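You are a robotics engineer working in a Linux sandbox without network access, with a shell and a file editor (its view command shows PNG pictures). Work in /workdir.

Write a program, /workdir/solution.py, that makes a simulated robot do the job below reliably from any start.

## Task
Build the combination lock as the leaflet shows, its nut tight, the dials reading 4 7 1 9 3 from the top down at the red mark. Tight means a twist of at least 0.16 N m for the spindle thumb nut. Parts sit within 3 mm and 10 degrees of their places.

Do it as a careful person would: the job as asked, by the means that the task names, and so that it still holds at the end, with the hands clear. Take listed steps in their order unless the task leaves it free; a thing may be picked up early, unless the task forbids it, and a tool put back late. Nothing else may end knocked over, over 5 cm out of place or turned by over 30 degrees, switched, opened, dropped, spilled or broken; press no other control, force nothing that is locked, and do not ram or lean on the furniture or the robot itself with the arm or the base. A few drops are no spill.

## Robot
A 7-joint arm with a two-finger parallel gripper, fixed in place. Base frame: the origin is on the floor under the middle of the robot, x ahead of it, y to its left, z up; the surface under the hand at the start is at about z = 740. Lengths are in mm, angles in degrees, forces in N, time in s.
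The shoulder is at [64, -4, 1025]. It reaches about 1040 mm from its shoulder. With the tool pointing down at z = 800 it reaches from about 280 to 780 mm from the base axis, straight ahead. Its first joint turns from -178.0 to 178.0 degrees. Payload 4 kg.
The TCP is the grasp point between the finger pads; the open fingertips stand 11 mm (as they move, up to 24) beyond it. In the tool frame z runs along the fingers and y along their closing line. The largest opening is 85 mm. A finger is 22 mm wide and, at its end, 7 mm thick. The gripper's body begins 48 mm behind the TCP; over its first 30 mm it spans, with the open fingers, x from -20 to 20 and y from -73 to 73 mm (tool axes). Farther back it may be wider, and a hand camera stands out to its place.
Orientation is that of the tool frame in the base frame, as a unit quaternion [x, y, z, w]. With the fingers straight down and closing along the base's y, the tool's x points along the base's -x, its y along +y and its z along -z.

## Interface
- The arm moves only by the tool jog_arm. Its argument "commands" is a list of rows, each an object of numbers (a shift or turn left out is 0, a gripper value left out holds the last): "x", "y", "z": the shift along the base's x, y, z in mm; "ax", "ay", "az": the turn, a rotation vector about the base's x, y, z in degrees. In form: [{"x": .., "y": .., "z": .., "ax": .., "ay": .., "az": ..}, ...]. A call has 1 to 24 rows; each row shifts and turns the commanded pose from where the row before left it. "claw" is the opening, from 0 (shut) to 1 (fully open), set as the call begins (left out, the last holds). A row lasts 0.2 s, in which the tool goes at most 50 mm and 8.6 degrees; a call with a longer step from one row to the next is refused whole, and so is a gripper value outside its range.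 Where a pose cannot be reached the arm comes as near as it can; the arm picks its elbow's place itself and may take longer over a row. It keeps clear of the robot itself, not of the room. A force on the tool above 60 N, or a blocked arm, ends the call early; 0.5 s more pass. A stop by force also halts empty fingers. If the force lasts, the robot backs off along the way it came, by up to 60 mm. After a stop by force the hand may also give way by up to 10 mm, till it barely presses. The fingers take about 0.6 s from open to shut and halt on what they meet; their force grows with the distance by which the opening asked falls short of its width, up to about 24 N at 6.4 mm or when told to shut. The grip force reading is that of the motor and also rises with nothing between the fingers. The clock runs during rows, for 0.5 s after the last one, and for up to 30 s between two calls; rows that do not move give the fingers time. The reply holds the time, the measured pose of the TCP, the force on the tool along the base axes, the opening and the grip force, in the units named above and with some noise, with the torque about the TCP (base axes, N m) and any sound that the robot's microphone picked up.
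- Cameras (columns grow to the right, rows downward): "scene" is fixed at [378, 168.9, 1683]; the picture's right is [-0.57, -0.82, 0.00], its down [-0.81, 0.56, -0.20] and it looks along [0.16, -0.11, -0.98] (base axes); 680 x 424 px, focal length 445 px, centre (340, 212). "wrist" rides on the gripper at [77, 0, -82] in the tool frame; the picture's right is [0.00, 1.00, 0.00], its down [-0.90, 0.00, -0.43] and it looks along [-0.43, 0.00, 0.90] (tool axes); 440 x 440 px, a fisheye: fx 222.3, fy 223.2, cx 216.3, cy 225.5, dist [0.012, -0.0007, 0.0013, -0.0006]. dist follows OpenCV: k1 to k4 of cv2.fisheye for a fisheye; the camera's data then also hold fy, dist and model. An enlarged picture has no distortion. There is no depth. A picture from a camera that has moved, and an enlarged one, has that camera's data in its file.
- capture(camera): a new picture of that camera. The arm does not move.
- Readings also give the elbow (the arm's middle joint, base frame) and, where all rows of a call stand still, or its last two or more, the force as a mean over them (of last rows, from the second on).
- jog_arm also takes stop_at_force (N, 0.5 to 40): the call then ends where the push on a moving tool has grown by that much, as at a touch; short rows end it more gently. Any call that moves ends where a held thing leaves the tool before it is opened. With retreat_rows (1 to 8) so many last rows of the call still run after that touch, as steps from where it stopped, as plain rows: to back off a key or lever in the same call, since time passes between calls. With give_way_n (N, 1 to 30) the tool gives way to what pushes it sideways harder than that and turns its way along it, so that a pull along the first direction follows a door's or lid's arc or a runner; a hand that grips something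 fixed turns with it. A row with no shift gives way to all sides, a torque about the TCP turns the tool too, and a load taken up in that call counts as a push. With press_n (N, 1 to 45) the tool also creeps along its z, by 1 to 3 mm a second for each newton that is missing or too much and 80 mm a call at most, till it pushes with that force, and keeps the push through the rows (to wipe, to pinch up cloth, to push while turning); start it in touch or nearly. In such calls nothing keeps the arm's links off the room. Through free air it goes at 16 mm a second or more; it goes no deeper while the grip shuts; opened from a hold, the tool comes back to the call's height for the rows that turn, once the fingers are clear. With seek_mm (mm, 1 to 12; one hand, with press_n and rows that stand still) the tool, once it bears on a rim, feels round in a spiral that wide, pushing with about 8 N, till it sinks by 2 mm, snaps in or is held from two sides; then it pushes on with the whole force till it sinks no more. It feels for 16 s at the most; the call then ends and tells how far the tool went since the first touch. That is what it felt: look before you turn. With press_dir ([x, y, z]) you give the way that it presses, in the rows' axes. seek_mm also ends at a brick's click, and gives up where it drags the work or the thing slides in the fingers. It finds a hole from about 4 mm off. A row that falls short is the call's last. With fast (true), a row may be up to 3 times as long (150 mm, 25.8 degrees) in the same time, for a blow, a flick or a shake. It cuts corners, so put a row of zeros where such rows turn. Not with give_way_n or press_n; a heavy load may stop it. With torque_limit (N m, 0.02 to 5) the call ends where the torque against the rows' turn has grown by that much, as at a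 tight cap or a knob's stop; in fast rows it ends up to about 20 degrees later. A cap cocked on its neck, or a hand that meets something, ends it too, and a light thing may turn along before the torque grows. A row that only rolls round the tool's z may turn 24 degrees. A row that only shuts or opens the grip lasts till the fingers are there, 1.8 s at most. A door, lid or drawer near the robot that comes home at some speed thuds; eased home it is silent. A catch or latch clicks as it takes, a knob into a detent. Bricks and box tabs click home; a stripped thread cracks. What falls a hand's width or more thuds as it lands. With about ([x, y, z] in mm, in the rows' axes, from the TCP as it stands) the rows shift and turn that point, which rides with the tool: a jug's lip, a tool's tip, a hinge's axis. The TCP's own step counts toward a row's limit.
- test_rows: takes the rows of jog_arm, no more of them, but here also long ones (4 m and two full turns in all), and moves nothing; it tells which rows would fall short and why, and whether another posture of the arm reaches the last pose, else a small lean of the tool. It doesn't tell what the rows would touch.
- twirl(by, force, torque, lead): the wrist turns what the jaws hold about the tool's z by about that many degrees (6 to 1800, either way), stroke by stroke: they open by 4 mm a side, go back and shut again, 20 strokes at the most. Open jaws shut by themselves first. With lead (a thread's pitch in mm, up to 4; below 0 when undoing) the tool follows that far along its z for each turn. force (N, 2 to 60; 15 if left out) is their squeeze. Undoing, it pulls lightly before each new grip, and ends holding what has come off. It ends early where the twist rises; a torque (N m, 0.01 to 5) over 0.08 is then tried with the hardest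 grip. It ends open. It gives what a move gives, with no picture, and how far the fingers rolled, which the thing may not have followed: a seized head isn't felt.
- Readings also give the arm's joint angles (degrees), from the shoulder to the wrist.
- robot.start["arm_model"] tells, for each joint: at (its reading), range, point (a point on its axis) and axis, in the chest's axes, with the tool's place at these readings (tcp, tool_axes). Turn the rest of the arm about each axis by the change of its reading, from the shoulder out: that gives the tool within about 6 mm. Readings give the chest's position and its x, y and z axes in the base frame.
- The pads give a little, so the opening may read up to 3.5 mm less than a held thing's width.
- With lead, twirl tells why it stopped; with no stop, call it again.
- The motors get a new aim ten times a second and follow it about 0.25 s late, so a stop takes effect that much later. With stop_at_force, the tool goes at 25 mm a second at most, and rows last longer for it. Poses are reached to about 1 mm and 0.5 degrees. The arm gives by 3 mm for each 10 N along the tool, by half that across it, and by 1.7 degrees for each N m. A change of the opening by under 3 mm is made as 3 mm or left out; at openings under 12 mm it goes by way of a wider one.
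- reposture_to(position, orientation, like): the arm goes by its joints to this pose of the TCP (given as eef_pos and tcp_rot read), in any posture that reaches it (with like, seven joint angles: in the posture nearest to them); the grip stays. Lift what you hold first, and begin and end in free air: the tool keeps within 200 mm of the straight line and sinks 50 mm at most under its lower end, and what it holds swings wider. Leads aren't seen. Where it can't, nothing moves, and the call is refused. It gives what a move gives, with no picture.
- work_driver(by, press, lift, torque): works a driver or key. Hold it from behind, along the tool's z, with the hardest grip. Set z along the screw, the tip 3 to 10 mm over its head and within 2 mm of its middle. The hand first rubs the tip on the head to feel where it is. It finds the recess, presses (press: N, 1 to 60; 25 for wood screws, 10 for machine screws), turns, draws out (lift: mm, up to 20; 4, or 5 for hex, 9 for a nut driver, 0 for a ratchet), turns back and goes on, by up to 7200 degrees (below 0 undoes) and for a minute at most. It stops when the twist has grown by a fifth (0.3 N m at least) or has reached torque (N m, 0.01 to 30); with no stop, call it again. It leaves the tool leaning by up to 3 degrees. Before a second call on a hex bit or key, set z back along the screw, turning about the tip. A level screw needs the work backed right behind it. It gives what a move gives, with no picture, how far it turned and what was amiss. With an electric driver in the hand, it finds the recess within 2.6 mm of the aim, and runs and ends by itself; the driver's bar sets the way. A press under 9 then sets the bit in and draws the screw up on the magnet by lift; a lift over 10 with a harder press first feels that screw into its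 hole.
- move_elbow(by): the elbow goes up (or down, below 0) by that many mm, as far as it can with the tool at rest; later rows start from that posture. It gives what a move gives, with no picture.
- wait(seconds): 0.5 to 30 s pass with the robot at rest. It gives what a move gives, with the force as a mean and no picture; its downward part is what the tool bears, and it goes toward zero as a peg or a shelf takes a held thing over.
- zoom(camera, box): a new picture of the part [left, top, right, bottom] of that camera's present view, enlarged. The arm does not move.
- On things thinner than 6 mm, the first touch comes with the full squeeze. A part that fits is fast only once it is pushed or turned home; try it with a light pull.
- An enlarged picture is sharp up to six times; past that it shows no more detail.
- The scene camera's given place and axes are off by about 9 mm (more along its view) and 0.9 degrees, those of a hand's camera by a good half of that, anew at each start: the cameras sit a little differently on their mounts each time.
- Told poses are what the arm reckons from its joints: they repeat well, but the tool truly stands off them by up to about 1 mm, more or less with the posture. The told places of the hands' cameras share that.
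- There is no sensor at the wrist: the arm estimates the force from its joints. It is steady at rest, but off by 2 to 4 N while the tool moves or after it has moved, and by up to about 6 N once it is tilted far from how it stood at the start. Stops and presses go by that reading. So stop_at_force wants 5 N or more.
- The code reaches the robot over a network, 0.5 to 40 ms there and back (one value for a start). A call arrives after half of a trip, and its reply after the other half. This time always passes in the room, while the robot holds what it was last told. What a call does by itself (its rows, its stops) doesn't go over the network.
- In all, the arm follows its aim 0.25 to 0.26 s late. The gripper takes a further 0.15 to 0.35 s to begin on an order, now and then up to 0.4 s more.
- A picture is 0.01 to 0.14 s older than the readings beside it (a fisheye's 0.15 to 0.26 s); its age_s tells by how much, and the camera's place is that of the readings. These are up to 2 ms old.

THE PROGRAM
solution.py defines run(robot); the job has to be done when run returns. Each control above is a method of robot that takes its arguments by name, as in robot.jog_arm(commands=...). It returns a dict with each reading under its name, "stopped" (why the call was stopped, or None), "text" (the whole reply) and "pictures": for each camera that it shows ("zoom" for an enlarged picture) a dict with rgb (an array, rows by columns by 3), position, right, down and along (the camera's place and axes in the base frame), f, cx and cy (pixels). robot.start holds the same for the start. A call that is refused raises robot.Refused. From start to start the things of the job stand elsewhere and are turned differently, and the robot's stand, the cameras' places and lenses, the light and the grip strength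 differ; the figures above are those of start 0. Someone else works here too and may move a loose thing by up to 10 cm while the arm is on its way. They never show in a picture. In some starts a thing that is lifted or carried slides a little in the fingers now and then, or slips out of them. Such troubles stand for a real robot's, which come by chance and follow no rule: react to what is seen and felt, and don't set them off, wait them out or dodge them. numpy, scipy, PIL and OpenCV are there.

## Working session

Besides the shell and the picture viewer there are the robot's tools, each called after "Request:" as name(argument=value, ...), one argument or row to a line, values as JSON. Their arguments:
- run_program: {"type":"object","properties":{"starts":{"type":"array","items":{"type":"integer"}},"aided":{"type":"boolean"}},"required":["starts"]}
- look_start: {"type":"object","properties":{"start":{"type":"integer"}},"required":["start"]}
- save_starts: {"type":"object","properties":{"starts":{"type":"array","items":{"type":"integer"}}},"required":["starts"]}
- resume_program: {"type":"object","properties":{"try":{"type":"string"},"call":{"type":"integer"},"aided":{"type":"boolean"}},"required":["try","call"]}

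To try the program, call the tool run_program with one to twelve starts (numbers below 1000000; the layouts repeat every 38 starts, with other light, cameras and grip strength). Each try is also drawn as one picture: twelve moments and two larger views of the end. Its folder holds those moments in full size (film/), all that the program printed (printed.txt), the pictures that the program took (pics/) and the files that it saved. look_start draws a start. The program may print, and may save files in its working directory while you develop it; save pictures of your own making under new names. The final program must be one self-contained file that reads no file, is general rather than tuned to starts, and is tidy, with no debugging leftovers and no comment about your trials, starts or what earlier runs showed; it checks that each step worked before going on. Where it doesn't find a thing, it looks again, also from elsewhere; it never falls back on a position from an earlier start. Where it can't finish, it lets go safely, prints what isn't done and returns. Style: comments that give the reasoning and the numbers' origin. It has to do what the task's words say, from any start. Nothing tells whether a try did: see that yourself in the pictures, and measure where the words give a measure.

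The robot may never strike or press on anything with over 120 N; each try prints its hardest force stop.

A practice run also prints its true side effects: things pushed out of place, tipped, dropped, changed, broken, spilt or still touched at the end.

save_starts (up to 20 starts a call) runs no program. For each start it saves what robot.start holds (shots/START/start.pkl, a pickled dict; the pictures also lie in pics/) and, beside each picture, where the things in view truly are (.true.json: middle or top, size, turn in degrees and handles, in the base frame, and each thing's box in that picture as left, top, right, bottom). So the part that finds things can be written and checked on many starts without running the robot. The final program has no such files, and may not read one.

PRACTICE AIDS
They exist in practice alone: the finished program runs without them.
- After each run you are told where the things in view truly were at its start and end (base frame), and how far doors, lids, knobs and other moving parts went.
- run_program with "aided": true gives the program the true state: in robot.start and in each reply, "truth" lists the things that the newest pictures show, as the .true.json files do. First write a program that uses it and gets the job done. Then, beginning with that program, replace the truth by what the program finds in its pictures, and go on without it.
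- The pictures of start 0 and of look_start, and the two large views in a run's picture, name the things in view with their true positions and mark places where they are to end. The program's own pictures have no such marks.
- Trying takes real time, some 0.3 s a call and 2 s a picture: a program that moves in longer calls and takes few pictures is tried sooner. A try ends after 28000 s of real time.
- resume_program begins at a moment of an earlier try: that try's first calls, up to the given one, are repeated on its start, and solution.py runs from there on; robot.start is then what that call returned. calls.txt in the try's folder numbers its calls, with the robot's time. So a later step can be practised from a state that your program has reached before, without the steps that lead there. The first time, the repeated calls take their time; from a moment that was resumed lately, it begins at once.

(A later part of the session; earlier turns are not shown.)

```bash
cd /workdir && cat src/b_vision.py
```

```text
# ---------------------------------------------------------------------------------- outlines
# An outline is an array with a row (point, tangent) for each bit of edge that an eye can see.

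def arc(radius, z, count, start=0.0, end=360.0, x=0.0):
    a = np.radians(start + (end - start) * (np.arange(count) + 0.5) / count)
    return np.c_[x + radius * np.cos(a), radius * np.sin(a), np.full(count, z), -np.sin(a), np.cos(a), 0 * a]


def line(a, b, count):
    a, b = np.array(a, float), np.array(b, float)
    along = (np.arange(count)[:, None] + 0.5) / count
    return np.c_[a + along * (b - a), np.tile(unit(b - a), (count, 1))]


def rectangle(half, z, count):
    corners = [(half[0] * i, half[1] * j, z) for i, j in ((1, 1), (-1, 1), (-1, -1), (1, -1))]
    return np.vstack([line(corners[k - 1], corners[k], count) for k in range(4)])


def facing(eye, radius):
    """The range of headings in which a cylinder's wall faces the eye."""
    half = np.degrees(np.arccos(min(0.999, radius / (norm(eye[:2]) + 1e-9))))
    return heading(eye) - half, heading(eye) + half


def flanks(eye, radius, low, high, count):
    """The two straight edges of a cylinder's silhouette."""
    ends = [(radius * np.cos(a), radius * np.sin(a)) for a in np.radians(facing(eye, radius))]
    return np.vstack([line((*end, low), (*end, high), count) for end in ends])


def behind(points, eye, radius, low, high):
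    """Which points a cylinder round the z axis hides from the eye."""
    ray = eye - points[:, :3]
    nearest = -np.sum(points[:, :2] * ray[:, :2], axis=1) / np.sum(ray[:, :2] ** 2, axis=1)
    enter, leave = np.maximum((low - points[:, 2]) / ray[:, 2], 0), (high - points[:, 2]) / ray[:, 2]
    passing = points[:, :2] + np.clip(nearest, enter, leave)[:, None] * ray[:, :2]
    return (norm(passing, axis=1) < radius) & (leave > 0)


def round_outline(kind, eye):
    """The edges of a part that don't change when it turns about its axis."""
    if eye[2] < 0:
        return round_outline(kind, eye * (1, 1, -1)) * (1, 1, -1, 1, 1, -1)
    top = kind.height / 2
    first, last = facing(eye, kind.radius)
    wall = last - first > 100       # seen more steeply, the wall's edges run into each other
    face = eye[2] > 0.2 * norm(eye)     # seen more flatly, the face's edges do
    edges = [arc(kind.hole, top, 32)] if face else []
    if kind is DIAL and wall:
        # On the near side the white band's edges outshine the black rim's.
        edges += [arc(kind.face, top, 30, last, first + 360), arc(kind.radius, BAND_HALF, 24, first, last),
                  arc(kind.radius, -BAND_HALF, 18, first + 15, last - 15)]
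    else:
        edges.append(arc(kind.face, top, 54))
        if wall and (kind is not NUT or not face):      # the nut's knurl mirrors what it stands on
            edges.append(arc(kind.radius, -top, 18, first, last))
    if wall:
        edges.append(flanks(eye, kind.radius, 1 - top, top - 1, 3 if face else 12))
    return np.vstack(edges)


def keyed_outline(kind):
    """The edges that tell how a core or the collar is turned."""
    top, mouth = kind.height / 2, kind.hole - 0.1
    edges = [line((mouth, y, top), (KEYWAY_END - 0.3, y, top), 4) for y in (-KEYWAY_HALF, KEYWAY_HALF)]
    edges.append(line((KEYWAY_END, 0.3 - KEYWAY_HALF, top), (KEYWAY_END, KEYWAY_HALF - 0.3, top), 6))
    if kind is COLLAR:
        edges.append(arc(SHACKLE_R, 0.0, 14, 100, 260, SHACKLE_X))
    return np.vstack(edges)


def spindle_outline(eye, stack=0.0):
    """The block, the spindle's foot, and the shaft above a stack of the given height."""
    top = SEAT_Z + stack
    low = [rectangle(BLOCK_HALF, BLOCK_Z, 14), arc(FOOT_R, BLOCK_Z, 20, *facing(eye, FOOT_R)),
           flanks(eye, FOOT_R, BLOCK_Z, SEAT_Z, 4)]
    if not stack:
        low.append(arc(FOOT_R, SEAT_Z, 40))
    low = np.vstack(low)
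    low = low[~behind(low, eye, KEYWAY_END, top, 0) & ~behind(low, eye, FOOT_R - 0.2, BLOCK_Z, top)]
    edges = [low, arc(TIP_R, 0.0, 24)]
    if top + 10 < SHOULDER_Z:
        edges.append(flanks(eye, SHAFT_R, top + 6, SHOULDER_Z - 1, int((SHOULDER_Z - top) / 5)))
    return np.vstack(edges)


# ---------------------------------------------------------------------------------- pictures

def sample(image, pixels):
    """The image at these places; a pixel's middle lies at half-integer coordinates."""
    pixels = (pixels - 0.5).astype(np.float32)
    return cv2.remap(image, pixels[..., 0], pixels[..., 1], cv2.INTER_LINEAR, borderMode=cv2.BORDER_CONSTANT)


class View:
    """A picture free of distortion, with the camera's pose and the picture's edges."""

    def __init__(self, rgb, camera, focal, centre, valid=None):
        self.rgb, self.camera, self.focal, self.centre = rgb, camera, focal, np.array(centre, float)
        # In logarithms an edge is as strong in shade as in sun; the 20 keeps grain in the blacks down.
        level = cv2.GaussianBlur(np.log(rgb.astype(np.float32) + 20), (0, 0), 1.0)
        self.valid = np.ones(rgb.shape[:2], bool) if valid is None else valid
        self.dx, self.dy = (cv2.Sobel(level, cv2.CV_32F, i, 1 - i) / 8 * self.valid[..., None] for i in (1, 0))
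        xx, yy, xy = (self.dx ** 2).sum(2), (self.dy ** 2).sum(2), (self.dx * self.dy).sum(2)
        self.noise = max(0.006, 2 * float(np.sqrt(np.median((xx + yy)[self.valid]))))
        # Each pixel's edge direction at twice its angle, so that dark-to-light equals light-to-dark.
        # Its length nears 1 for all that stands clear of the noise: shape counts, not contrast.
        self.field = np.dstack([xx - yy, 2 * xy]) / (xx + yy + self.noise ** 2)[..., None]

    @property
    def eye(self):
        return self.camera[:3, 3]

    def pixels(self, points, placed=None):
        """Where base-frame points show; with `placed`, points of a frame placed so in the camera's."""
        local = apply(inv(self.camera) if placed is None else placed, points)
        return local[..., :2] / np.maximum(local[..., 2:], 1e-6) * self.focal + self.centre

    def ray(self, pixel):
        return self.camera[:3, :3] @ unit(np.r_[(np.asarray(pixel) - self.centre) / self.focal, 1.0])

    def at_height(self, pixel, z):
        ray = self.ray(pixel)
        return self.eye + ray * (z - self.eye[2]) / ray[2]

    def colours(self, points):
        return sample(self.rgb, self.pixels(points)).astype(np.float32)

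    def trace(self, outline, placed):
        """An outline's pixels and the picture normals there."""
        pixels = self.pixels(outline[:, :3], placed)
        along = unit(self.pixels(outline[:, :3] + 0.05 * outline[:, 3:], placed) - pixels)
        return pixels, along[:, ::-1] * (1, -1)

    def redrawn(self, point, half, grain, along=None):
        """The surroundings of a point, `grain` mm to the pixel, for a camera turned to look `along`."""
        along = unit(point - self.eye) if along is None else along
        camera = turned(self.camera, swing(self.camera[:3, 2], along))
        local = apply(inv(camera), point)
        size, focal = int(2 * half / grain), local[2] / grain
        centre = size / 2 - local[:2] / local[2] * focal
        grid = np.dstack(np.meshgrid(np.arange(size) + 0.5, np.arange(size) + 0.5))
        source = self.pixels(apply(camera, np.dstack([(grid - centre) / focal, np.ones((size, size))])))
        valid = np.all((source > 4) & (source < np.array(self.rgb.shape[1::-1]) - 4), axis=2)
        smooth = cv2.GaussianBlur(self.rgb, (0, 0), max(0.3, 0.35 * self.focal / focal))
        valid = cv2.erode(valid.astype(np.uint8), np.ones((5, 5), np.uint8)) > 0
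        return View(sample(smooth, source), camera, focal, centre, valid)

    def agreement(self, outline, frame):
        """How well the picture's edges follow an outline: 0 by chance, 1 at best."""
        pixels, normals = self.trace(outline, inv(self.camera) @ frame)
        return float(np.mean(np.sum(sample(self.field, pixels[None])[0] * doubled(normals), axis=1)))

    def agreement_map(self, outline, frame):
        """The agreement for every pixel that the frame's origin could be shifted to."""
        pixels, normals = self.trace(outline, inv(self.camera) @ frame)
        offsets = np.rint(pixels - self.pixels(frame[:3, 3])).astype(int)
        reach = np.abs(offsets).max(axis=0)
        kernel = np.zeros((2 * reach[1] + 1, 2 * reach[0] + 1, 2), np.float32)
        np.add.at(kernel, (offsets[:, 1] + reach[1], offsets[:, 0] + reach[0]), doubled(normals) / len(offsets))
        return sum(cv2.filter2D(self.field[..., k], -1, kernel[..., k], borderType=cv2.BORDER_CONSTANT)
                   for k in range(2))

    def best_shift(self, outline, frame, within):
        """The best agreement within so many mm across the line of sight, and the frame shifted there."""
        scores = self.agreement_map(outline, frame)
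        local = apply(inv(self.camera), frame[:3, 3])
        rows, columns = np.indices(scores.shape) + 0.5
        now = self.pixels(frame[:3, 3])
        scores[np.hypot(columns - now[0], rows - now[1]) > within * self.focal / local[2]] = -1
        best = np.unravel_index(scores.argmax(), scores.shape)
        step = (np.array([columns[best], rows[best]]) - now) * local[2] / self.focal
        return float(scores[best]), shift(*(self.camera[:3, :2] @ step)) @ frame

    def nearest_edges(self, pixels, normals, reach):
        """For each pixel the likeliest edge within `reach` pixels along its normal, and a weight."""
        steps = np.arange(-reach - 1, reach + 1.01, 0.5)
        places = pixels[:, None] + steps[None, :, None] * normals[:, None]
        dx, dy = sample(self.dx, places), sample(self.dy, places)
        nx, ny = normals[:, None, :1], normals[:, None, 1:]
        across, along = norm(dx * nx + dy * ny, axis=2), norm(dx * ny - dy * nx, axis=2)
        before, here, after = across[:, :-2], across[:, 1:-1], across[:, 2:]
        peaks = (here >= before) & (here > after) & (along[:, 1:-1] < 0.5 * here)
        merit = peaks * np.sqrt(here) * np.exp(-(steps[1:-1] / reach) ** 2)
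        best = (np.arange(len(pixels)), merit.argmax(axis=1))
        before, here, after = before[best], here[best], after[best]
        # A parabola through the peak gives the fraction of a step.
        fraction = np.clip(0.5 * (before - after) / np.minimum(before - 2 * here + after, -1e-9), -1, 1)
        offset = steps[1:-1][best[1]] + 0.5 * fraction
        return pixels + offset[:, None] * normals, peaks[best] * here ** 2 / (here ** 2 + 4 * self.noise ** 2)


def doubled(normals):
    return np.c_[normals[:, 0] ** 2 - normals[:, 1] ** 2, 2 * normals[:, 0] * normals[:, 1]]


def fit_edges(views, outline, placed, spread, reaches, guesses=None):
    """Finds the numbers x that lay an outline on the edges of all the views.

    outline(eye) is the model and placed(x, i) its frame in the camera of view i. x starts at zero,
    where it is held as loosely as `spread` says. Edges are sought within each of `reaches` (mm) in
    turn, at first round the frames `guesses` if there are any.
    """
    x, hold = np.zeros(len(spread)), np.diag(1.0 / np.square(spread))
    for turn, reach in enumerate(reaches):
        found = []
        for i, view in enumerate(views):
            frame = guesses[i] if guesses and turn == 0 else placed(x, i)
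            model = outline(inv(frame)[:3, 3])
            pixels, normals = view.trace(model, frame)
            size = max(1.5, reach * view.focal / frame[2, 3])
            targets, weights = view.nearest_edges(pixels, normals, size)
            found.append((model[:, :3], targets, normals, weights, np.full(len(model), size)))
        weights, sizes = (np.concatenate([f[k] for f in found]) for k in (3, 4))

        def misses(y):
            return np.concatenate([np.sum((view.pixels(f[0], placed(y, i)) - f[1]) * f[2], axis=1)
                                   for i, (view, f) in enumerate(zip(views, found))])

        slopes = np.array([(misses(x + 0.01 * step) - misses(x)) / 0.01 for step in np.eye(len(x))]).T
        for slack in (20.0 if guesses and turn == 0 else 1.0, 0.5, 0.25, 0.25):
            miss = misses(x)
            trust = weights / (1 + (miss / (slack * sizes)) ** 2)      # stray edges lose their say
            x = x - np.linalg.solve(slopes.T @ (slopes * trust[:, None]) + hold, slopes.T @ (miss * trust) + hold @ x)
    return x


def fit_frame(views, outline, frame, spread, reaches, guesses=None):
    """Refines a pose; `spread` is for shifts along and turns about its own axes."""
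    starts = [inv(view.camera) @ frame for view in views]
    x = fit_edges(views, outline, lambda y, i: starts[i] @ pose(y[:3], y[3:]), spread, reaches, guesses)
    return frame @ pose(x[:3], x[3:])


def eye_in(view, frame):
    return apply(inv(frame), view.eye)


# ---------------------------------------------------------------------------------- measuring parts

def digit_strip():
    """A dial's whole band unrolled, 1 for ink; a column is one degree and a row 0.25 mm."""
    strip = np.zeros((30, 360), np.float32)
    for digit, glyph in enumerate(GLYPHS):
        bits = np.unpackbits(np.frombuffer(bytes.fromhex(glyph), np.uint8)).reshape(15, 8)
        strip[:, 36 * digit + 11:36 * digit + 25] = cv2.resize(bits.astype(np.float32), (14, 30))
        strip[:, [36 * digit, 36 * digit + 35]] = 0.45     # the rules between the digits
    return cv2.GaussianBlur(np.roll(strip, -18, axis=1), (0, 0), 0.8)


def unrolled_band(view, frame, half):
    """The ink on a dial's band within `half` degrees of the side that faces the camera."""
    a, z = np.meshgrid(np.radians(heading(eye_in(view, frame)) + np.arange(-half, half) + 0.5),
                       np.arange(4.375, -4.4, -0.25))
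    grey = view.colours(apply(frame, np.dstack([DIAL.radius * np.cos(a), DIAL.radius * np.sin(a), z]))).mean(2)
    # The paper's brightness changes round the dial; it is what is left once narrow ink is closed over.
    paper = cv2.morphologyEx(np.percentile(grey, 85, axis=0)[None], cv2.MORPH_CLOSE, np.ones((1, 17), np.uint8))
    return (1 - grey / (cv2.blur(paper, (7, 1)) + 1)).clip(-0.2, 1).astype(np.float32)


def read_dial(view, frame, half=52):
    """The dial's frame with x at its 0 and z up the digits, and how far that reading beats any other."""
    band, strip = unrolled_band(view, frame, half), digit_strip()
    strip = np.hstack([strip, strip[:, :2 * half]])
    scores = np.array([np.max([cv2.matchTemplate(strip, np.ascontiguousarray(ink[row:row + 30]),
                                                 cv2.TM_CCOEFF_NORMED)[0, :360] for row in range(7)], axis=0)
                       for ink in (band, band[::-1, ::-1])])
    over, column = np.unravel_index(scores.argmax(), scores.shape)
    best = scores[over, column]
    scores[over, np.abs(wrap(np.arange(360) - column)) < 18] = -1
    toward_eye = frame @ spin(heading(eye_in(view, frame)))
    return (toward_eye @ FLIP if over else toward_eye) @ spin(-column - half), float(best - scores.max())


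def redness(view, frame, radii, heights):
    """How red a band round the axis is at each whole degree of heading; the band runs between two circles."""
    a, r, z = np.radians(np.arange(360)), np.linspace(*radii, 5)[:, None], np.linspace(*heights, 5)[:, None]
    red, green, blue = np.moveaxis(view.colours(apply(frame, np.dstack([r * np.cos(a), r * np.sin(a), z + 0 * a]))), 2, 0)
    # Wood is reddish too, but has far more green than blue; the mark has as little of either.
    share = ((red - green - 2 * np.abs(green - blue)) / (red + 40)).clip(0, None).mean(axis=0)
    return np.convolve(np.tile(share, 3), np.ones(9) / 9, "same")[360:720]


def read_keyway(view, kind, frame):
    """The frame of a core or the collar with x at its keyway, and how far that beats any other turn."""
    if eye_in(view, frame)[2] < 0:
        frame = frame @ FLIP
    model, turns = keyed_outline(kind), np.arange(0, 360, 2)
    scores = np.array([view.agreement(model, frame @ spin(turn)) for turn in turns])
    top = kind.height / 2
    if kind is COLLAR:      # black in black, its keyway is faint; the red mark lies the same way
        scores += redness(view, frame, (kind.radius + 0.2,) * 2, (top - 1, top))[turns]
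    best = turns[scores.argmax()]
    lead = scores.max() - scores[np.abs(wrap(turns - best)) > 20].max()
    frame = fit_frame([view], lambda _: model[:14], frame @ spin(best), (1e-3,) * 5 + (2,), (0.4, 0.3))
    # The mark reaches 1 mm onto the collar's upper face alone; there it scores 0.25 even in glare.
    if kind is COLLAR and redness(view, frame, (kind.radius - 1, kind.radius - 0.4), (top, top))[0] < 0.12:
        frame = frame @ FLIP
    return frame, float(lead)


# fit: the outline's agreement with the edges; read: whether the turn about the axis is seen, not just as guessed.
Sighting = namedtuple("Sighting", "kind frame fit read")
# A part in the open fits by 0.75 or more and one partly hidden by 0.55; other things fit by less than 0.5,
# and parts of another kind by less than 0.7.
CLEAR_FIT, GOOD_FIT, FAIR_FIT = 0.72, 0.6, 0.5


def all_tilts(middle, step):
    """Frames whose axes point every way, about `step` degrees apart."""
    return [pose(middle, leaning(tilt, toward)) for tilt in np.arange(0, 91, step)
            for toward in np.linspace(0, 360, max(1, int(360 / step * np.sin(np.radians(tilt)))), endpoint=False)]


def tilt_of(frame):
    return angle_between(UP, frame[:3, 2])


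def measure_part(views, kind, guesses, within, spread=(3, 3, 3, 6, 6)):
    """Finds a part within so many mm of one of the guessed poses."""
    def outline(eye):
        return round_outline(kind, eye)

    middles = np.array([guess[:3, 3] for guess in guesses])
    half = within + kind.radius + 8 + np.ptp(middles, axis=0).max() / 2
    coarse = [view.redrawn(middles.mean(axis=0), half, max(0.4, half / 80)) for view in views]
    matches = [[view.best_shift(outline(eye_in(view, guess)), guess, within) for view in coarse] for guess in guesses]
    matches.sort(key=lambda match: -sum(score for score, _ in match))
    fit, frame = -1.0, None
    for match in matches[:5]:
        shifted = [inv(view.camera) @ found for view, (_, found) in zip(views, match)]
        fitted = fit_frame(views, outline, match[0][1], (*spread, 1e-3), (1.2, 0.8, 0.5, 0.3, 0.3), shifted)
        score = np.mean([view.agreement(outline(eye_in(view, fitted)), fitted) for view in views])
        if score > fit:
            fit, frame = score, fitted
    read = True
    if kind is not NUT:
        reading, lead = max((read_dial(view, frame) if kind is DIAL else read_keyway(view, kind, frame)
                            for view in views), key=lambda reading: reading[1])
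        read = lead > (0.03 if kind is DIAL else 0.25)
        frame = reading if read else frame
    # Cores and the nut are the same both ways up.
    return Sighting(kind, frame @ FLIP if kind in (CORE, NUT) and frame[2, 2] < 0 else frame, float(fit), read)


# ---------------------------------------------------------------------------------- finding things

def green(rgb):
    """The board's green is 1.5 times its red; a colour cast takes greys to 1.15 at the most."""
    red, middle, blue = np.moveaxis(rgb.astype(np.float32), -1, 0)
    return (middle > 1.2 * red + 2) & (middle > 1.05 * blue)


def wooden(rgb):
    """The table has three times as much red as blue; paper and steel have 1.1 times as much."""
    red, middle, blue = np.moveaxis(rgb.astype(np.float32), -1, 0)
    return (red > 1.7 * blue + 4) & (red > 1.1 * middle)


def mean_over(image, radius, width=-1):
    """The mean round each pixel: over a disc, or over a ring of the given width."""
    half = radius + abs(width) + 4
    kernel = cv2.GaussianBlur(cv2.circle(np.zeros((2 * half + 1,) * 2, np.float32), (half, half), radius, 1, width), (0, 0), 2)
    return cv2.filter2D(image.astype(np.float32), -1, kernel / kernel.sum(), borderType=cv2.BORDER_CONSTANT)


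def find_green(view):
    """The middle of the largest green patch, or None if there is none of 100 square cm."""
    mask = cv2.morphologyEx(green(view.rgb).astype(np.uint8), cv2.MORPH_OPEN, np.ones((3, 3), np.uint8))
    count, _, stats, middles = cv2.connectedComponentsWithStats(mask)
    if count < 2:
        return None
    largest = 1 + stats[1:, cv2.CC_STAT_AREA].argmax()
    point = view.at_height(middles[largest], TABLE_Z)
    area = stats[largest, cv2.CC_STAT_AREA] * (norm(point - view.eye) / view.focal) ** 2
    return point if area > 10000 and point[2] < view.eye[2] else None


def find_block(view, place):
    """The best match for the block's top amid green, and the spindle's frame there (or half a turn off)."""
    z = TABLE_Z + BLOCK_Z - UNDER_Z
    middle = np.r_[place[:2], z]
    plan = view.redrawn(middle, 260, 1.5, -UP)
    amid_green = mean_over(green(plan.rgb), 62, 12)     # 85 to 100 mm out: just round the block
    turns = range(0, 180, 2)
    scores = np.array([plan.agreement_map(rectangle(BLOCK_HALF, 0, 24), pose(middle, (0, 0, turn))) for turn in turns])
    scores *= np.minimum(amid_green / 0.6, 1)
    turn, row, column = np.unravel_index(scores.argmax(), scores.shape)
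    top = plan.at_height((column + 0.5, row + 0.5), z)
    return float(scores.max()), pose(top - BLOCK_Z * UP, (0, 0, turns[turn]))


def spot_things(view, place):
    """(score, point) for all small things in a picture from above, whatever their kind, colour or tilt.

    Such a thing has strong edges that run every way, while grain and borders run one way only.
    Unless it is of brass, it is also a patch of neither green nor wood amid green or wood.
    """
    plan = view.redrawn(place, 200, 0.7, -UP)      # at this scale a dial's radius is 24 pixels
    xx, yy, xy = (plan.dx ** 2).sum(2), (plan.dy ** 2).sum(2), (plan.dx * plan.dy).sum(2)
    total, along, across = (mean_over(term / (xx + yy + 0.2 ** 2), 24) for term in (xx + yy, xx - yy, 2 * xy))
    smooth = cv2.GaussianBlur(plan.rgb, (0, 0), 1.5)
    odd = plan.valid & ~green(smooth) & ~wooden(smooth)
    scores = total - np.hypot(along, across) + 0.35 * (mean_over(odd, 21) - 1.5 * mean_over(odd, 52, 12)).clip(0, None)
    peaks = (scores > 0.14) & (scores == cv2.dilate(scores, np.ones((31, 31), np.uint8)))
    return [(float(scores[row, column]), plan.at_height((column + 0.5, row + 0.5), place[2]))
            for row, column in np.argwhere(peaks)]
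```

```bash
cd /workdir && cat src/c_arm.py
```

```text
# ---------------------------------------------------------------------------------- the arm

class Trouble(Exception):
    """A step went wrong in a way that a fresh look and another go may mend."""


class Slipped(Trouble):
    """The part has left the fingers."""


class GiveUp(Exception):
    """The job can't be finished."""


WIDE = 85.0         # the largest opening
THINNEST = 17.0     # every part is wider than this, and the spindle with its key is narrower
EASY = ((19, 137), (-135, 135), (14, 108), (-165, 165))     # the ranges used of the last four joints


def tool_pose(position, yaw, lean=(0, 0, 0)):
    """The tool pointing down with its camera toward the heading `yaw`, then leant."""
    return pose(position, lean) @ spin(yaw) @ FLIP


def lean_and_yaw(tool):
    lean = swing(UP, -tool[:3, 2])
    return lean, heading((pose(turn=-lean) @ tool)[:3, 0])


class Arm:
    """Moves the tool and takes pictures with the hand camera."""

    def __init__(self, robot):
        self.robot, self.holding = robot, False
        self.note(robot.start, lost_aim=True)
        model = robot.start["arm_model"]
        points = np.array(model["point"])
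        chest = np.array(robot.start["chest axes"]).T
        self.shoulder = robot.start["chest position"] + chest @ (points[0, 0], points[0, 1], points[1, 2])
        self.upper, self.fore = norm(points[3] - points[1]), norm(points[5] - points[3])
        self.hand = norm(model["tcp"] - points[5])
        # 12 mm short of straight the elbow is still bent by 20 degrees, and forces read well.
        self.stretch = self.upper + self.fore - 12
        self.lens = robot.start["pictures"]["wrist"]
        self.mount = inv(self.tool) @ camera_of(self.lens)

    def note(self, reading, lost_aim=False):
        """Takes in a reply. Rows count from the commanded pose, so that is tracked beside the measured one."""
        self.reading, self.width = reading, reading["grip_width"]
        self.tool = pose(reading["eef_pos"], Rotation.from_quat(reading["tcp_rot"]).as_rotvec(degrees=True))
        if lost_aim:
            self.aim = self.tool
        if self.holding and self.width < THINNEST:
            self.holding = False
            raise Slipped("the part slipped out of the fingers")
        return reading

    def joints(self, tool):
        """The joint angles for a pose with the elbow straight up, or None if it is out of reach."""
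        wrist = tool[:3, 3] - self.hand * tool[:3, 2] - self.shoulder
        far = norm(wrist)
        if not abs(self.upper - self.fore) < far < self.upper + self.fore:
            return None
        elbow = 180 - np.degrees(np.arccos((self.upper ** 2 + self.fore ** 2 - far ** 2) / (2 * self.upper * self.fore)))
        upper = angle_between(UP, wrist) - np.degrees(np.arcsin(self.fore * np.sin(np.radians(elbow)) / far))
        rest = inv(spin(heading(wrist)) @ pose(turn=(0, upper + elbow, 0))) @ tool
        roll, bend, twist = heading(rest[:2, 2]), angle_between(UP, rest[:3, 2]), heading(rest[2, :2] * (-1, 1))
        return np.array([heading(wrist), upper, 0.0, elbow, -roll, bend, wrap(180 - twist)])

    def reaches(self, tool, spare=0):
        """Whether elbow and wrist keep 10 degrees, and `spare` more, off their ends and off being straight."""
        joints = self.joints(tool)
        return joints is not None and all(low + spare < joint < high - spare for joint, (low, high) in zip(joints[3:], EASY))

    def drawn_in(self, tool):
        """The pose, moved toward the shoulder as far as it takes to be within the arm's length."""
        wrist = tool[:3, 3] - self.hand * tool[:3, 2] - self.shoulder
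        excess = norm(wrist[:2]) - np.sqrt(max(self.stretch ** 2 - wrist[2] ** 2, 1))
        return shift(*(-max(excess, 0) * unit(wrist[:2]))) @ tool

    def path(self, start, goal, step=40.0, unwind=False):
        """Poses, one for each row, on a straight way; to unwind is to turn the way that the last joint allows."""
        (lean0, yaw0), (lean1, yaw1) = lean_and_yaw(start), lean_and_yaw(goal)
        yaw = wrap(yaw1 - yaw0)
        if unwind:
            first, last = self.joints(self.drawn_in(start)), self.joints(self.drawn_in(goal))
            wound = self.reading["joint angles"][6]
            by_joints = last[0] + last[6] - first[0] - wound - wrap(first[6] - wound)
            yaw = by_joints + wrap(yaw - by_joints)
        way = goal[:3, 3] - start[:3, 3]
        count = int(np.ceil(max(1, norm(way) / step, (abs(yaw) + norm(lean1 - lean0)) / 7.5)))     # a row may turn 8.6
        return [tool_pose(start[:3, 3] + t * way, yaw0 + t * yaw, lean0 + t * (lean1 - lean0))
                for t in np.arange(1, count + 1) / count]

    def follow(self, poses, **options):
        """Goes through the poses and comes to rest. Returns False if the arm stopped short."""
        for first in range(0, len(poses), 22):
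            # Two rows of standing still let the arm catch up before the next picture, which is 0.2 s old.
            batch = poses[first:first + 22]
            batch += [batch[-1]] * 2
            rows = [dict(zip(("x", "y", "z", "ax", "ay", "az"), np.r_[b[:3, 3] - a[:3, 3], turn_between(a, b)].tolist()))
                    for a, b in zip([self.aim] + batch, batch)]
            reading = self.robot.jog_arm(commands=rows, **options)
            self.aim = batch[-1]
            self.note(reading, lost_aim=bool(reading["stopped"]))
            if reading["stopped"] and self.holding:     # if the part has left, the fingers need a moment to show it
                self.note(self.robot.wait(seconds=1.0))
            if reading["stopped"] or norm(self.tool[:3, 3] - self.aim[:3, 3]) > 6 or norm(turn_between(self.tool, self.aim)) > 3:
                self.aim = self.tool
                return False
        return True

    def move(self, goal, step=40.0, unwind=False, **options):
        return self.follow(self.path(self.aim, goal, step, unwind), **options)

    def settle(self, goal, within=0.6):
        """Moves there, and again if the tool is left off by more than friction in the joints explains."""
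        for _ in range(3):
            if not self.move(goal):
                raise Trouble("the arm stopped short")
            miss = self.tool[:3, 3] - goal[:3, 3]
            if norm(miss[:2]) < within and abs(miss[2]) < 2 * within:
                return
            self.aim = shift(*(0.7 * miss)) @ self.aim

    def compose(self):
        """In free air: puts the elbow back up, as the plans assume, and drops what the tracked aim has drifted."""
        if abs(self.reading["joint angles"][2]) > 35:
            top = self.shoulder[2] + self.upper * np.cos(np.radians(self.joints(self.drawn_in(self.tool))[1]))
            self.note(self.robot.move_elbow(by=float(np.clip(top + 5 - self.reading["elbow"][2], 5, 400))))
        if norm(self.tool[:3, 3] - self.aim[:3, 3]) > 1.5 or norm(turn_between(self.tool, self.aim)) > 0.8:
            self.aim = self.tool

    def seek(self):
        """Feels round for the way down, with the lightest push that the force reading can hold."""
        self.note(self.robot.jog_arm(commands=[{}] * 3, press_n=7, seek_mm=2.5, press_dir=[0, 0, -1]), lost_aim=True)

    def open(self, width):
        self.holding = False
        if abs(width - self.width) > 2:
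            self.follow([self.aim] * 3, claw=min(width / WIDE, 1.0))

    def shut(self):
        self.follow([self.aim] * 4, claw=0.0)
        self.holding = self.width > THINNEST

    def repose(self, goal):
        """Goes by the joints, and ends with the elbow up. Both ends must be in free air."""
        try:
            self.note(self.robot.reposture_to(
                position=goal[:3, 3].tolist(), orientation=Rotation.from_matrix(goal[:3, :3]).as_quat().tolist(),
                like=self.joints(goal).tolist()), lost_aim=True)
        except self.robot.Refused:
            return False
        return True

    def look(self, point, half):
        """An enlarged picture of what lies within `half` mm of a point."""
        camera = self.tool @ self.mount
        local = apply(inv(camera), point)
        off_axis = np.radians(angle_between(UP, local))
        # A fisheye's radius grows with the angle; its small distortion doesn't matter for aiming.
        middle = np.array([self.lens["cx"], self.lens["cy"]]) + self.lens["f"] * off_axis * unit(local[:2])
        size = self.lens["f"] * np.arctan(half / norm(local))
        middle = np.clip(middle, size, np.array(self.lens["rgb"].shape[1::-1]) - size)
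        picture = self.robot.zoom(camera="wrist", box=np.r_[middle - size, middle + size].tolist())["pictures"]["zoom"]
        return View(picture["rgb"], camera, picture["f"], (picture["cx"], picture["cy"]))


def camera_of(picture):
    axes = Rotation.from_matrix(np.c_[picture["right"], picture["down"], picture["along"]])
    return pose(picture["position"], axes.as_rotvec(degrees=True))


# ---------------------------------------------------------------------------------- keeping clear

def fingertips(width):
    """How far the fingertips stand beyond the TCP; found by touching down at these openings."""
    return float(np.interp(width, (0, 21, 32, 39, 47, 59, 85), (23.9, 24.1, 23.5, 22.9, 21.6, 19.3, 11.0)))


PALM = 48.0     # the gripper's body begins this far behind the TCP
PAD = 11.0      # half a finger's width


def box_points(x, y, z, gap):
    """Points all over a box's faces, at most `gap` apart."""
    axes = [np.linspace(low, high, int(np.ceil(abs(high - low) / gap)) + 1) for low, high in (x, y, z)]
    grid = np.stack(np.meshgrid(*axes, indexing="ij"), axis=-1)
    skin = np.ones(grid.shape[:3], bool)
    skin[1:-1, 1:-1, 1:-1] = False
    return grid[skin]


# The hand behind the fingers in tool axes, from side views of it, with some 4 mm to spare:
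# body, cable box, camera, camera housing, and the round coupling and wrist.
HAND = np.vstack([box_points((-22, 22), (-75, 75), (-PALM, -90), 12), box_points((-64, -35), (-24, 24), (-81, -134), 12),
                  box_points((40, 108), (-19, 19), (-72, -122), 12), box_points((40, 85), (-52, 52), (-110, -172), 18)]
                 + [arc(42 if z > -130 else 52, z, 20)[:, :3] for z in (-76, -100, -130, -160, -200, -250, -310, -360)])


def tips(width):
    """The corners of the two fingertips."""
    return np.array(list(product((-PAD, PAD), (-width / 2 - 7.5, width / 2 + 7.5), [fingertips(width)])))


def hand_points(width):
    """Points all over the hand at this opening: pad, the finger's thicker root and its links, on each side."""
    tip, gap = fingertips(width), width / 2
    finger = np.vstack([box_points((-PAD, PAD), (gap, gap + 7.5), (tip, tip - 8), 5.5),
                        box_points((-PAD, PAD), (gap, gap + 14), (tip - 10, tip - 36), 9),
                        box_points((-20, 20), (gap + 4, 74), (tip - 38, -PALM), 12)])
    return np.vstack([finger, finger * (1, -1, 1), HAND])


def box_distance(points, low, high):
    outside = np.maximum(np.array(low) - points, points - high)
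    return norm(outside.clip(0, None), axis=1) + outside.max(axis=1).clip(None, 0)


def post_distance(points, middle, radius, top):
    return np.maximum(norm(points[:, :2] - middle[:2], axis=1) - radius, points[:, 2] - top)


class Part:
    """A loose part, where it was last seen."""

    def __init__(self, kind, frame):
        self.kind, self.frame, self.failures = kind, frame, 0

    @property
    def middle(self):
        return self.frame[:3, 3]


def half_height(kind, frame):
    """How far a part in this pose reaches above and below its middle."""
    upright = min(abs(frame[2, 2]), 1.0)
    return upright * kind.height / 2 + np.sqrt(1 - upright ** 2) * kind.radius


class Room:
    """What has been found on the table, and whether the hand keeps clear of it."""

    def __init__(self, spindle):
        self.spindle = spindle
        self.stack = 0.0                # how high the spindle is filled
        self.parts = []
        self.leaflet = BOARD_HALF[0]    # x of its foot in the board's frame; till it is seen, as near as it could be

    @property
    def board(self):
        """The board's frame: on its top, x along its short side, away from the robot."""
        return self.spindle @ shift(z=BOARD_Z) @ spin(0 if self.spindle[:2, 0] @ self.spindle[:2, 3] > 0 else 180)

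    @property
    def floors(self):
        """The heights that a part may lie on: table, board and block."""
        return self.spindle[2, 3] + np.array([UNDER_Z, BOARD_Z, BLOCK_Z])

    @property
    def cruise(self):
        """A TCP height at which the fingertips and a held part pass 20 mm over the spindle."""
        return self.spindle[2, 3] + 55

    def off_axis(self, point):
        return norm(point[:2] - self.spindle[:2, 3])

    def lies_flat(self, kind, frame):
        """Whether a measured pose is, within its errors, that of a part lying on a face."""
        return abs(frame[2, 2]) > np.cos(np.radians(5)) and np.abs(frame[2, 3] - kind.height / 2 - self.floors).min() < 3

    def laid(self, kind, frame, eye):
        """A measured pose, made exact if the part lies flat: one view tells the distance worst."""
        if not self.lies_flat(kind, frame):
            return frame
        z = min(self.floors + kind.height / 2, key=lambda z: abs(z - frame[2, 3]))
        exact = turned(frame, swing(frame[:3, 2], np.sign(frame[2, 2]) * UP))
        exact[:3, 3] = eye + (frame[:3, 3] - eye) * (z - eye[2]) / (frame[2, 3] - eye[2])
        return exact

    def hidden(self, point, eye):
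        """Whether the spindle, with all that may be on it, stands between the eye and a part there."""
        point, eye = apply(inv(self.spindle), [point, eye])
        return bool(behind(point[None], eye, FOOT_R + 12, UNDER_Z, SEAT_Z + self.stack)[0]
                    or behind(point[None], eye, SHAFT_R + 10, UNDER_Z, 0)[0])

    def clearance(self, points, ignore=None, spindle=True):
        """The least distance of the points from all things, but for one part; below 0 if inside."""
        on_board, on_spindle = apply(inv(self.board), points), apply(inv(self.spindle), points)
        above_table = points[:, 2] - self.floors[0]
        # The leaflet leans back by about 33 degrees; 27 is taken, to be safe.
        gaps = [above_table, (self.leaflet - on_board[:, 0]) * 0.89 + above_table * 0.45, TABLE_HALF - 20 - np.abs(on_board[:, 1]),
                box_distance(on_board, (-BOARD_HALF[0], -BOARD_HALF[1], -50), (*BOARD_HALF, 0)),
                box_distance(on_spindle, (-BLOCK_HALF[0] - 1, -BLOCK_HALF[1] - 1, UNDER_Z), (*np.add(BLOCK_HALF, 1), BLOCK_Z)),
                box_distance(on_spindle, (-12, 0, UNDER_Z), (12, BLOCK_HALF[1] + 19, BLOCK_Z))]     # the block's knob
        if spindle:     # kept off more widely, as the hand's points are up to 12 mm apart
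            loop = np.array([SHACKLE_X, 0])
            gaps += [post_distance(on_spindle, np.zeros(2), 14, 4),
                     post_distance(on_spindle, np.zeros(2), FOOT_R + 5, SEAT_Z + self.stack + 3),
                     post_distance(on_spindle, loop, SHACKLE_R + 5, SEAT_Z + (self.stack if self.stack > 5 * LEVEL else 0))]
        gaps += [post_distance(points, part.middle, part.kind.span + 1, part.middle[2] + half_height(part.kind, part.frame) + 1)
                 for part in self.parts if part is not ignore]
        return min(gap.min() for gap in gaps)
```

```bash
cd /workdir && sed -n 1,330p src/d_job.py
```

```text
# ---------------------------------------------------------------------------------- looking round

HIGH = TABLE_Z + 330.0      # the leaflet, the tallest thing, is 265 mm high
TILE = 200.0                # between pictures from above; each shows about 300 mm


class Scout:
    """Carries the hand about, clear of all things, and finds the spindle and the parts."""

    def __init__(self, arm):
        self.arm, self.room = arm, None

    def travel(self, goal):
        """Goes straight there if that is clear, else over the top of the spindle."""
        arm, room = self.arm, self.room
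        arm.compose()
        points = hand_points(arm.width)
        if arm.holding:     # the collar's loop reaches farthest
            points = np.vstack([points, arc(COLLAR.span, fingertips(arm.width) + 5, 16)[:, :3]])
        margin = min(12, *(room.clearance(apply(end, points)) - 1 for end in (arm.aim, goal)))
        for height in (0, room.floors[1] + 100, room.cruise, room.cruise + 50):
            up, over = (arm.drawn_in(shift(z=max(0, height - end[2, 3])) @ end) for end in (arm.aim, goal))
            way = [arm.drawn_in(p) for p in arm.path(arm.aim, up) + arm.path(up, over, unwind=True) + arm.path(over, goal)]
            halfway = [shift(*(b[:3, 3] - a[:3, 3]) / 2) @ a for a, b in zip([arm.aim] + way, way)]
            if all(room.clearance(apply(p, points)) > margin for p in way + halfway):
                break
        if not arm.follow(way):
            raise Trouble("the arm stopped on its way")
        arm.compose()

    def overhead(self, point, z):
        """A pose at this height with the camera over the point, on the side away from the robot."""
        return self.arm.drawn_in(tool_pose((*point[:2], z), heading(point - self.arm.shoulder)) @ shift(x=-self.arm.mount[0, 3]))

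    def go_home(self, toward):
        """Takes up the plain posture, near the robot and high over all things."""
        home = spin(toward) @ tool_pose((460, 0, HIGH), 0)
        if not self.arm.repose(home) and not self.arm.move(home, unwind=True):
            raise Trouble("the arm doesn't get to its resting place")

    def find_spindle(self, scene):
        """Looks over the green board that the scene camera shows, and failing that all over the table."""
        seen = find_green(View(scene["rgb"], camera_of(scene), scene["f"], (scene["cx"], scene["cy"])))
        places = [] if seen is None else [seen]
        places += [apply(spin(toward), (600, 0, TABLE_Z)) for toward in (0, 30, -30, 60, -60)]
        self.go_home(heading(places[0]))
        for place in places:
            for _ in range(3):
                self.arm.move(self.overhead(place, HIGH))
                view = self.arm.look(place, 230)
                score, guess = find_block(view, place)
                if score > 0.35 and self.calibrate(guess):
                    return
                self.arm.move(shift(z=HIGH - self.arm.aim[2, 3]) @ self.arm.aim)
                place = find_green(view)
                if place is None:
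                    break
        raise GiveUp("the spindle wasn't found")

    def calibrate(self, guess):
        """Finds the spindle's pose and the camera's true place on the hand from views all round."""
        arm, tools, views = self.arm, [], []
        self.room = Room(guess)
        outward = heading(guess[:3, 3] - arm.shoulder)
        # Turning the hand tells the camera's place across it, and leaning tells its place along it.
        for yaw, lean, toward in ((0, 0, 0), (-90, 0, 0), (-90, 18, 180), (90, 20, -90), (90, 20, 110), (145, 0, 0), (145, 22, 180)):
            tool = arm.drawn_in(tool_pose(guess[:3, 3] - 40 * UP, outward + yaw, leaning(lean, outward + toward)) @ shift(z=-95))
            if arm.reaches(tool) and self.room.clearance(apply(tool, hand_points(arm.width))) > 12:
                self.travel(tool)
                tools.append(arm.tool)
                views.append(arm.look(guess[:3, 3] - 45 * UP, 55))
        if len(views) < 4:
            return False
        matches = [inv(view.camera) @ view.redrawn(guess[:3, 3] - 60 * UP, 75, 0.5).best_shift(
            spindle_outline(eye_in(view, guess)), guess, 14)[1] for view in views]

        def placed(x, i):
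            return inv(tools[i] @ arm.mount @ pose(x[:3], x[3:6])) @ guess @ pose(x[6:9], (0, 0, x[9]))

        # The camera is told to within 5 mm and 0.6 degrees.
        x = fit_edges(views, spindle_outline, placed, (5, 5, 5, 0.6, 0.6, 0.6, 10, 10, 5, 3),
                      (2, 2, 1.5, 1, 0.7, 0.5, 0.4, 0.4), matches)
        mount, spindle = arm.mount @ pose(x[:3], x[3:6]), guess @ pose(x[6:9], (0, 0, x[9]))
        for view, tool in zip(views, tools):
            view.camera = tool @ mount
        if np.median([view.agreement(spindle_outline(eye_in(view, spindle)), spindle) for view in views]) < 0.45:
            return False
        red = sum(redness(view, spindle, (FOOT_R, FOOT_R), (SEAT_Z - 3, SEAT_Z)) for view in views)
        arm.mount, self.room.spindle = mount, spindle @ spin(0 if red[0] > red[180] else 180)
        return True

    def find_leaflet(self):
        """Measures how much bare wood lies between the board and the leaflet's foot."""
        room = self.room
        edge = apply(room.board, (BOARD_HALF[0], 0, 0))
        self.travel(self.overhead(apply(room.board, (BOARD_HALF[0] - 70, 0, 0)), room.cruise))
        x, y = np.meshgrid(BOARD_HALF[0] + np.arange(4.0, 80.0), np.arange(-60.0, 61.0, 4))
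        points = apply(room.board, np.dstack([x, y, np.full(x.shape, UNDER_Z - BOARD_Z)]))
        wood = wooden(self.arm.look(edge, 100).colours(points)).mean(axis=0) > 0.3     # glare bleaches some
        room.leaflet = BOARD_HALF[0] + 2 + np.cumprod(wood).sum()

    def tiles(self, focus, offset):
        """Places to look at from above that cover the table in front of the leaflet, nearest the focus first."""
        room = self.room
        start = apply(inv(room.board), focus) + offset
        last = np.array([room.leaflet - 70, TABLE_HALF - 160])     # with the camera here, the hand still has room
        grid = [start[:2] + TILE * np.array(step) for step in product(range(-6, 7), repeat=2)]
        grid = [(min(x, last[0]), np.clip(y, -last[1], last[1]), 0) for x, y in grid if x < last[0] + 150 and abs(y) < last[1] + 150]
        places = [p for p in apply(room.board, grid) if 300 < norm((p - self.arm.shoulder)[:2]) < 900 and p[0] > 250]
        return sorted(places, key=lambda place: norm(place - focus))

    def survey(self, focus, needed):
        """Looks over the table, from the focus outward, till as many parts of each kind are known as needed."""
        room, examined = self.room, []

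        def missing():
            return [kind for kind in KINDS if sum(part.kind is kind for part in room.parts) < needed.count(kind)]

        def examine(spots):
            for _, point in sorted(spots, key=lambda spot: -spot[0]):
                if (missing() and all(norm((point - part.middle)[:2]) > part.kind.span + 5 for part in room.parts)
                        and all(norm(point - other) > 15 for other in examined)):
                    examined.append(point)
                    self.identify(point, missing())

        for offset in (0.0, TILE / 2):      # the second round sees each place from another side
            doubtful = []
            for place in self.tiles(focus, offset):
                if not missing():
                    return
                self.arm.open(WIDE)
                self.travel(self.overhead(place, room.cruise))
                view = self.arm.look(place, 145)
                spots = [(score, point) for score, point in spot_things(view, place + 5 * UP) if point[0] > 250
                         and apply(inv(room.board), point)[0] < room.leaflet - 5 and not room.hidden(point, view.eye)]
                # Parts mostly score over a third; glare, lettering and the block's corners mostly less.
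                examine([spot for spot in spots if spot[0] > 0.33])
                doubtful += [spot for spot in spots if spot[0] <= 0.33]
            examine(sorted(doubtful, key=lambda spot: -spot[0])[:20])

    def viewpoints(self, point):
        """Poses for a close look at a point from some 32 degrees off the vertical, the handiest first."""
        arm, room = self.arm, self.room
        outward, points, options = heading(point - arm.shoulder), hand_points(arm.width), []
        for yaw, lean, far in product(range(-150, 151, 30), (0, 15, 30), (62, 110)):
            tool = tool_pose(point, outward + yaw, leaning(lean, outward + 180)) @ shift(x=8, z=-far)
            eye = (tool @ arm.mount)[:3, 3]
            slant = angle_between(UP, eye - point)
            if 18 < slant < 55 and arm.reaches(tool) and not room.hidden(point, eye) and room.clearance(apply(tool, points)) > 10:
                options.append((abs(slant - 32) + lean / 3 + far / 3 + norm(turn_between(arm.aim, tool)) / 10, tool))
        return [tool for _, tool in sorted(options, key=lambda option: option[0])]

    def identify(self, point, missing):
        """Finds out which part lies at a point, and how: in one look if it lies flat, else from three sides."""
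        room, views, best = self.room, [], None
        for tool in self.viewpoints(point):
            eye = (tool @ self.arm.mount)[:3, 3]
            if len(views) < 3 and all(angle_between(eye - point, view.eye - point) > 30 for view in views):
                self.travel(tool)
                views.append(self.arm.look(point, 46))
                floors = room.floors if room.off_axis(point) < 85 else room.floors[:2]
                best = max((measure_part(views[-1:], kind, [pose((*point[:2], z + kind.height / 2)) for z in floors], 26)
                            for kind in KINDS), key=lambda seen: seen.fit)
                if best.fit > CLEAR_FIT and best.read and room.lies_flat(best.kind, best.frame):
                    break
        else:
            if not views:
                return
            best = max((measure_part(views, kind, all_tilts(point, 13), 26, (4, 4, 4, 8, 8)) for kind in missing),
                       key=lambda seen: seen.fit)
        if best.fit > GOOD_FIT:
            room.parts = [part for part in room.parts if norm(part.middle - best.frame[:3, 3]) > 9]
            room.parts.append(Part(best.kind, room.laid(best.kind, best.frame, views[-1].eye)))

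    def inspection_poses(self):
        """Poses for a slanted look at the spindle from different sides, the nearest to the hand's first."""
        arm, room = self.arm, self.room
        yaw, points, chosen = lean_and_yaw(arm.tool)[1], hand_points(arm.width), []
        for offset in sorted(range(-165, 181, 15), key=abs):
            tool = tool_pose(room.spindle[:3, 3] - 40 * UP, yaw + offset, leaning(22, yaw + offset)) @ shift(z=-100)
            if all(abs(offset - other) > 40 for other in chosen) and arm.reaches(tool, 8) and room.clearance(apply(tool, points)) > 10:
                chosen.append(offset)
                yield tool


# ---------------------------------------------------------------------------------- taking hold

TIP_GAP = 2.2       # the fingertips stay this far above a part's underside: twice the arm's error
SIDE_GAP = 6.0      # between each open finger and the part
HOVER = 20.0        # a held part is measured with its underside this high over the spindle's tip


def held(kind, side, pitch):
    """A part's frame in the tool's, the camera toward the part's heading `side`, pitched between the pads.

    The more the pitch, the nearer the part sits to the pads' lowest corner, so that they keep off the floor.
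    """
    sine, cosine, sign = np.sin(np.radians(pitch)), np.cos(np.radians(pitch)), np.copysign(1, pitch)
    corner = np.array([sign * PAD, 0, fingertips(2 * kind.radius)])
    up, inward = np.array([-sine, 0, -cosine]), np.array([-sign * cosine, 0, abs(sine)])
    middle = corner + up * (kind.height / 2 - TIP_GAP) + inward * max(PAD - abs(pitch) / 3, 1.5)
    if abs(pitch) > 60:     # only a part on its rim is taken so, and that leaves room for the whole fingertip
        middle = (0, 0, corner[2] - 6)
    hold = pose(middle, (0, pitch, 0)) @ FLIP @ spin(-side)
    if girth(kind, hold) > 2 * kind.radius:     # by body and loop: the pads go midway between the two contacts
        return shift(y=-np.sign(hold[1, 0]) * (kind.radius - SHACKLE_R) / 2) @ hold @ shift(x=-SHACKLE_X / 2)
    return hold


def girth(kind, hold):
    """How wide a part so held is between the pads."""
    across = abs(hold[1, 0])
    return kind.radius + SHACKLE_R - SHACKLE_X * across if kind is COLLAR and across > 0.5 else 2 * kind.radius


def opening(kind, hold):
    return girth(kind, hold) + 2 * SIDE_GAP + (2 if kind is CORE else 0)


def awkwardness(kind, side):
    """How badly the pads meet a part with the camera toward this side of it; up to 10 it sits firmly."""
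    off_keyway = 90 - abs(90 - side % 180)
    if kind is DIAL:        # ten-sided to the touch, with its corners under the digits
        return 2 * abs(18 - (side + 18) % 36)
    if kind is CORE:        # within 38 degrees of the keyway the pads meet the lugs
        return (90 - off_keyway) / 6 if off_keyway > 38 else 40
    if kind is COLLAR:      # beyond 20 degrees one pad meets the loop, and from 40 on it meets it squarely
        return off_keyway / 6 if off_keyway < 20 else np.inf if off_keyway < 40 else 50 - off_keyway / 3
    return 0


def approach(tool):
    """The way to a hold: along the fingers, and straight down for the last bit, past the board's edge."""
    above = shift(z=12) @ tool
    return [above @ shift(z=-30), above @ shift(z=-15), above, shift(z=6) @ tool, tool]


Step = namedtuple("Step", "kind seat turn name")    # seat: the height of the underside on the spindle


def leaflet_steps():
    for level, digit in enumerate(reversed(CODE)):
        yield Step(CORE, SEAT_Z + level * LEVEL, 0, f"core {level + 1}")
        yield Step(DIAL, SEAT_Z + level * LEVEL, -36 * digit, f"dial {level + 1} (at {digit})")
    yield Step(COLLAR, SEAT_Z + len(CODE) * LEVEL, 0, "end collar")
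    yield Step(NUT, THREAD_START_Z, 0, "thumb nut")


class Planner:
    """Chooses holds that the arm reaches and that keep the hand clear."""

    def __init__(self, arm, room):
        self.arm, self.room = arm, room

    def place(self, step, height=None):
        """The step's part on the spindle's axis, in its seat or with its underside at this height."""
        return self.room.spindle @ pose((0, 0, (step.seat if height is None else height) + step.kind.height / 2), (0, 0, step.turn))

    def room_for(self, tool, kind, hold, part=None):
        """The hand's least clearance on its way to and from a hold; below 0 if it isn't reached."""
        way = approach(tool)
        if not all(self.arm.reaches(p) for p in way[::2]):
            return -1
        points = hand_points(opening(kind, hold))
        points = np.vstack([apply(p, points) for p in way[::2]] + [apply(tool, hand_points(girth(kind, hold)))])
        return self.room.clearance(points, ignore=part)

    def shortfall(self, step, hold):
        """How far above its seat the part has to be let go, for the palm to miss the tip and the fingers the stack."""
        tool = inv(self.room.spindle) @ self.place(step) @ inv(hold)
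        palm, fingers = apply(tool, (0, 0, -PALM))[2], apply(tool, tips(girth(step.kind, hold)))[:, 2].min()
        return max(0, 1.5 - palm, 0 if step.kind is NUT else step.seat + 0.5 - fingers)

    def fits_spindle(self, step, hold, spare=-4):
        """Whether a part so held can be measured over the spindle and slid down it, a dial well onto its core."""
        shortfall = self.shortfall(step, hold)
        tools = [self.place(step, height) @ inv(hold) for height in (HOVER, step.seat + shortfall)]
        return (tilt_of(tools[0] @ FLIP) < (3 if step.kind is NUT else 25)      # twirling goes round the tool's z
                and shortfall < 7 and all(self.arm.reaches(tool, spare) for tool in tools)
                and self.room.clearance(apply(tools[1], hand_points(opening(step.kind, hold))), spindle=False) > 5)

    def holds(self, kind, pitches, worst):
        """(cost, hold) for all ways to hold this kind of part, the cheapest first."""
        costs = [(awkwardness(kind, side) + abs(pitch) / 2, side, pitch) for side, pitch in product(range(0, 360, 9), pitches)
                 if awkwardness(kind, side) <= worst]
        return [(cost, held(kind, side, pitch)) for cost, side, pitch in sorted(costs)]

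    def best(self, part, holds, suits):
        """The cheapest hold with room for it, counting tight room and a wound-up wrist as costs."""
        best, lowest = None, np.inf
        for cost, hold in holds:
            if cost >= lowest:
                break
            tool = part.frame @ inv(hold)
            gap = self.room_for(tool, part.kind, hold, part)
            if gap > 0.7:
                cost += abs(self.arm.joints(tool)[6]) / 40 + 15 * max(0, 2 - gap)
                if cost < lowest and suits(hold):
                    best, lowest = hold, cost
        return best

    def straight_hold(self, part, step):
        """A hold in which a part goes from where it lies to the spindle, or None."""
        if not self.room.lies_flat(part.kind, part.frame):
            return None
        # Pitched more toward the camera, a held part's wall would be out of its sight.
        return self.best(part, self.holds(part.kind, (0, 10, -10, 20), 10), lambda hold: self.fits_spindle(step, hold, 2))

    def spindle_hold(self, part, step):
        """A hold for a part that sits on the spindle, with the last joint as free to turn as can be, or None."""
        lifted = shift(z=self.place(step, HOVER)[2, 3] - part.middle[2]) @ part.frame
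        options = [(cost + abs(self.arm.joints(lifted @ inv(hold))[6]) / 10, hold) for cost, hold in self.holds(part.kind, (0, 10), 10)
                   if self.arm.reaches(lifted @ inv(hold)) and self.arm.reaches(part.frame @ inv(hold)) and self.fits_spindle(step, hold)]
        return min(options, key=lambda option: option[0], default=(0, None))[1]

    def moving_hold(self, part):
        """A hold in which a part can be laid on a free spot, right side up or on its way there, or None."""
        if tilt_of(part.frame) < 120:
            holds = self.holds(part.kind, (0, 10, -10, 20, -20, 30, -30, 38, -38, 45, -45, 70, -70, 90, -90), 50)
        else:   # the hand leans 60 degrees one way and 44 the other, enough to stand an upturned part on its rim
            holds = [(cost, hold @ FLIP) for cost, hold in self.holds(part.kind, (38, 43, -45, -52, -60), 50)]
        return self.best(part, holds, lambda hold: self.resting_pose(part.kind, hold, part.middle, part) is not None)

    def resting_pose(self, kind, hold, near, part=None):
        """The tool's pose that lays a held part on a free spot of the board within easy reach, or None."""
        room = self.room
        spots = [spot for spot in apply(room.board, list(product(range(-100, 81, 45), range(-270, 271, 45), [0])))
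                 if room.off_axis(spot) > 125 and 430 < norm((spot - self.arm.shoulder)[:2]) < 660
```

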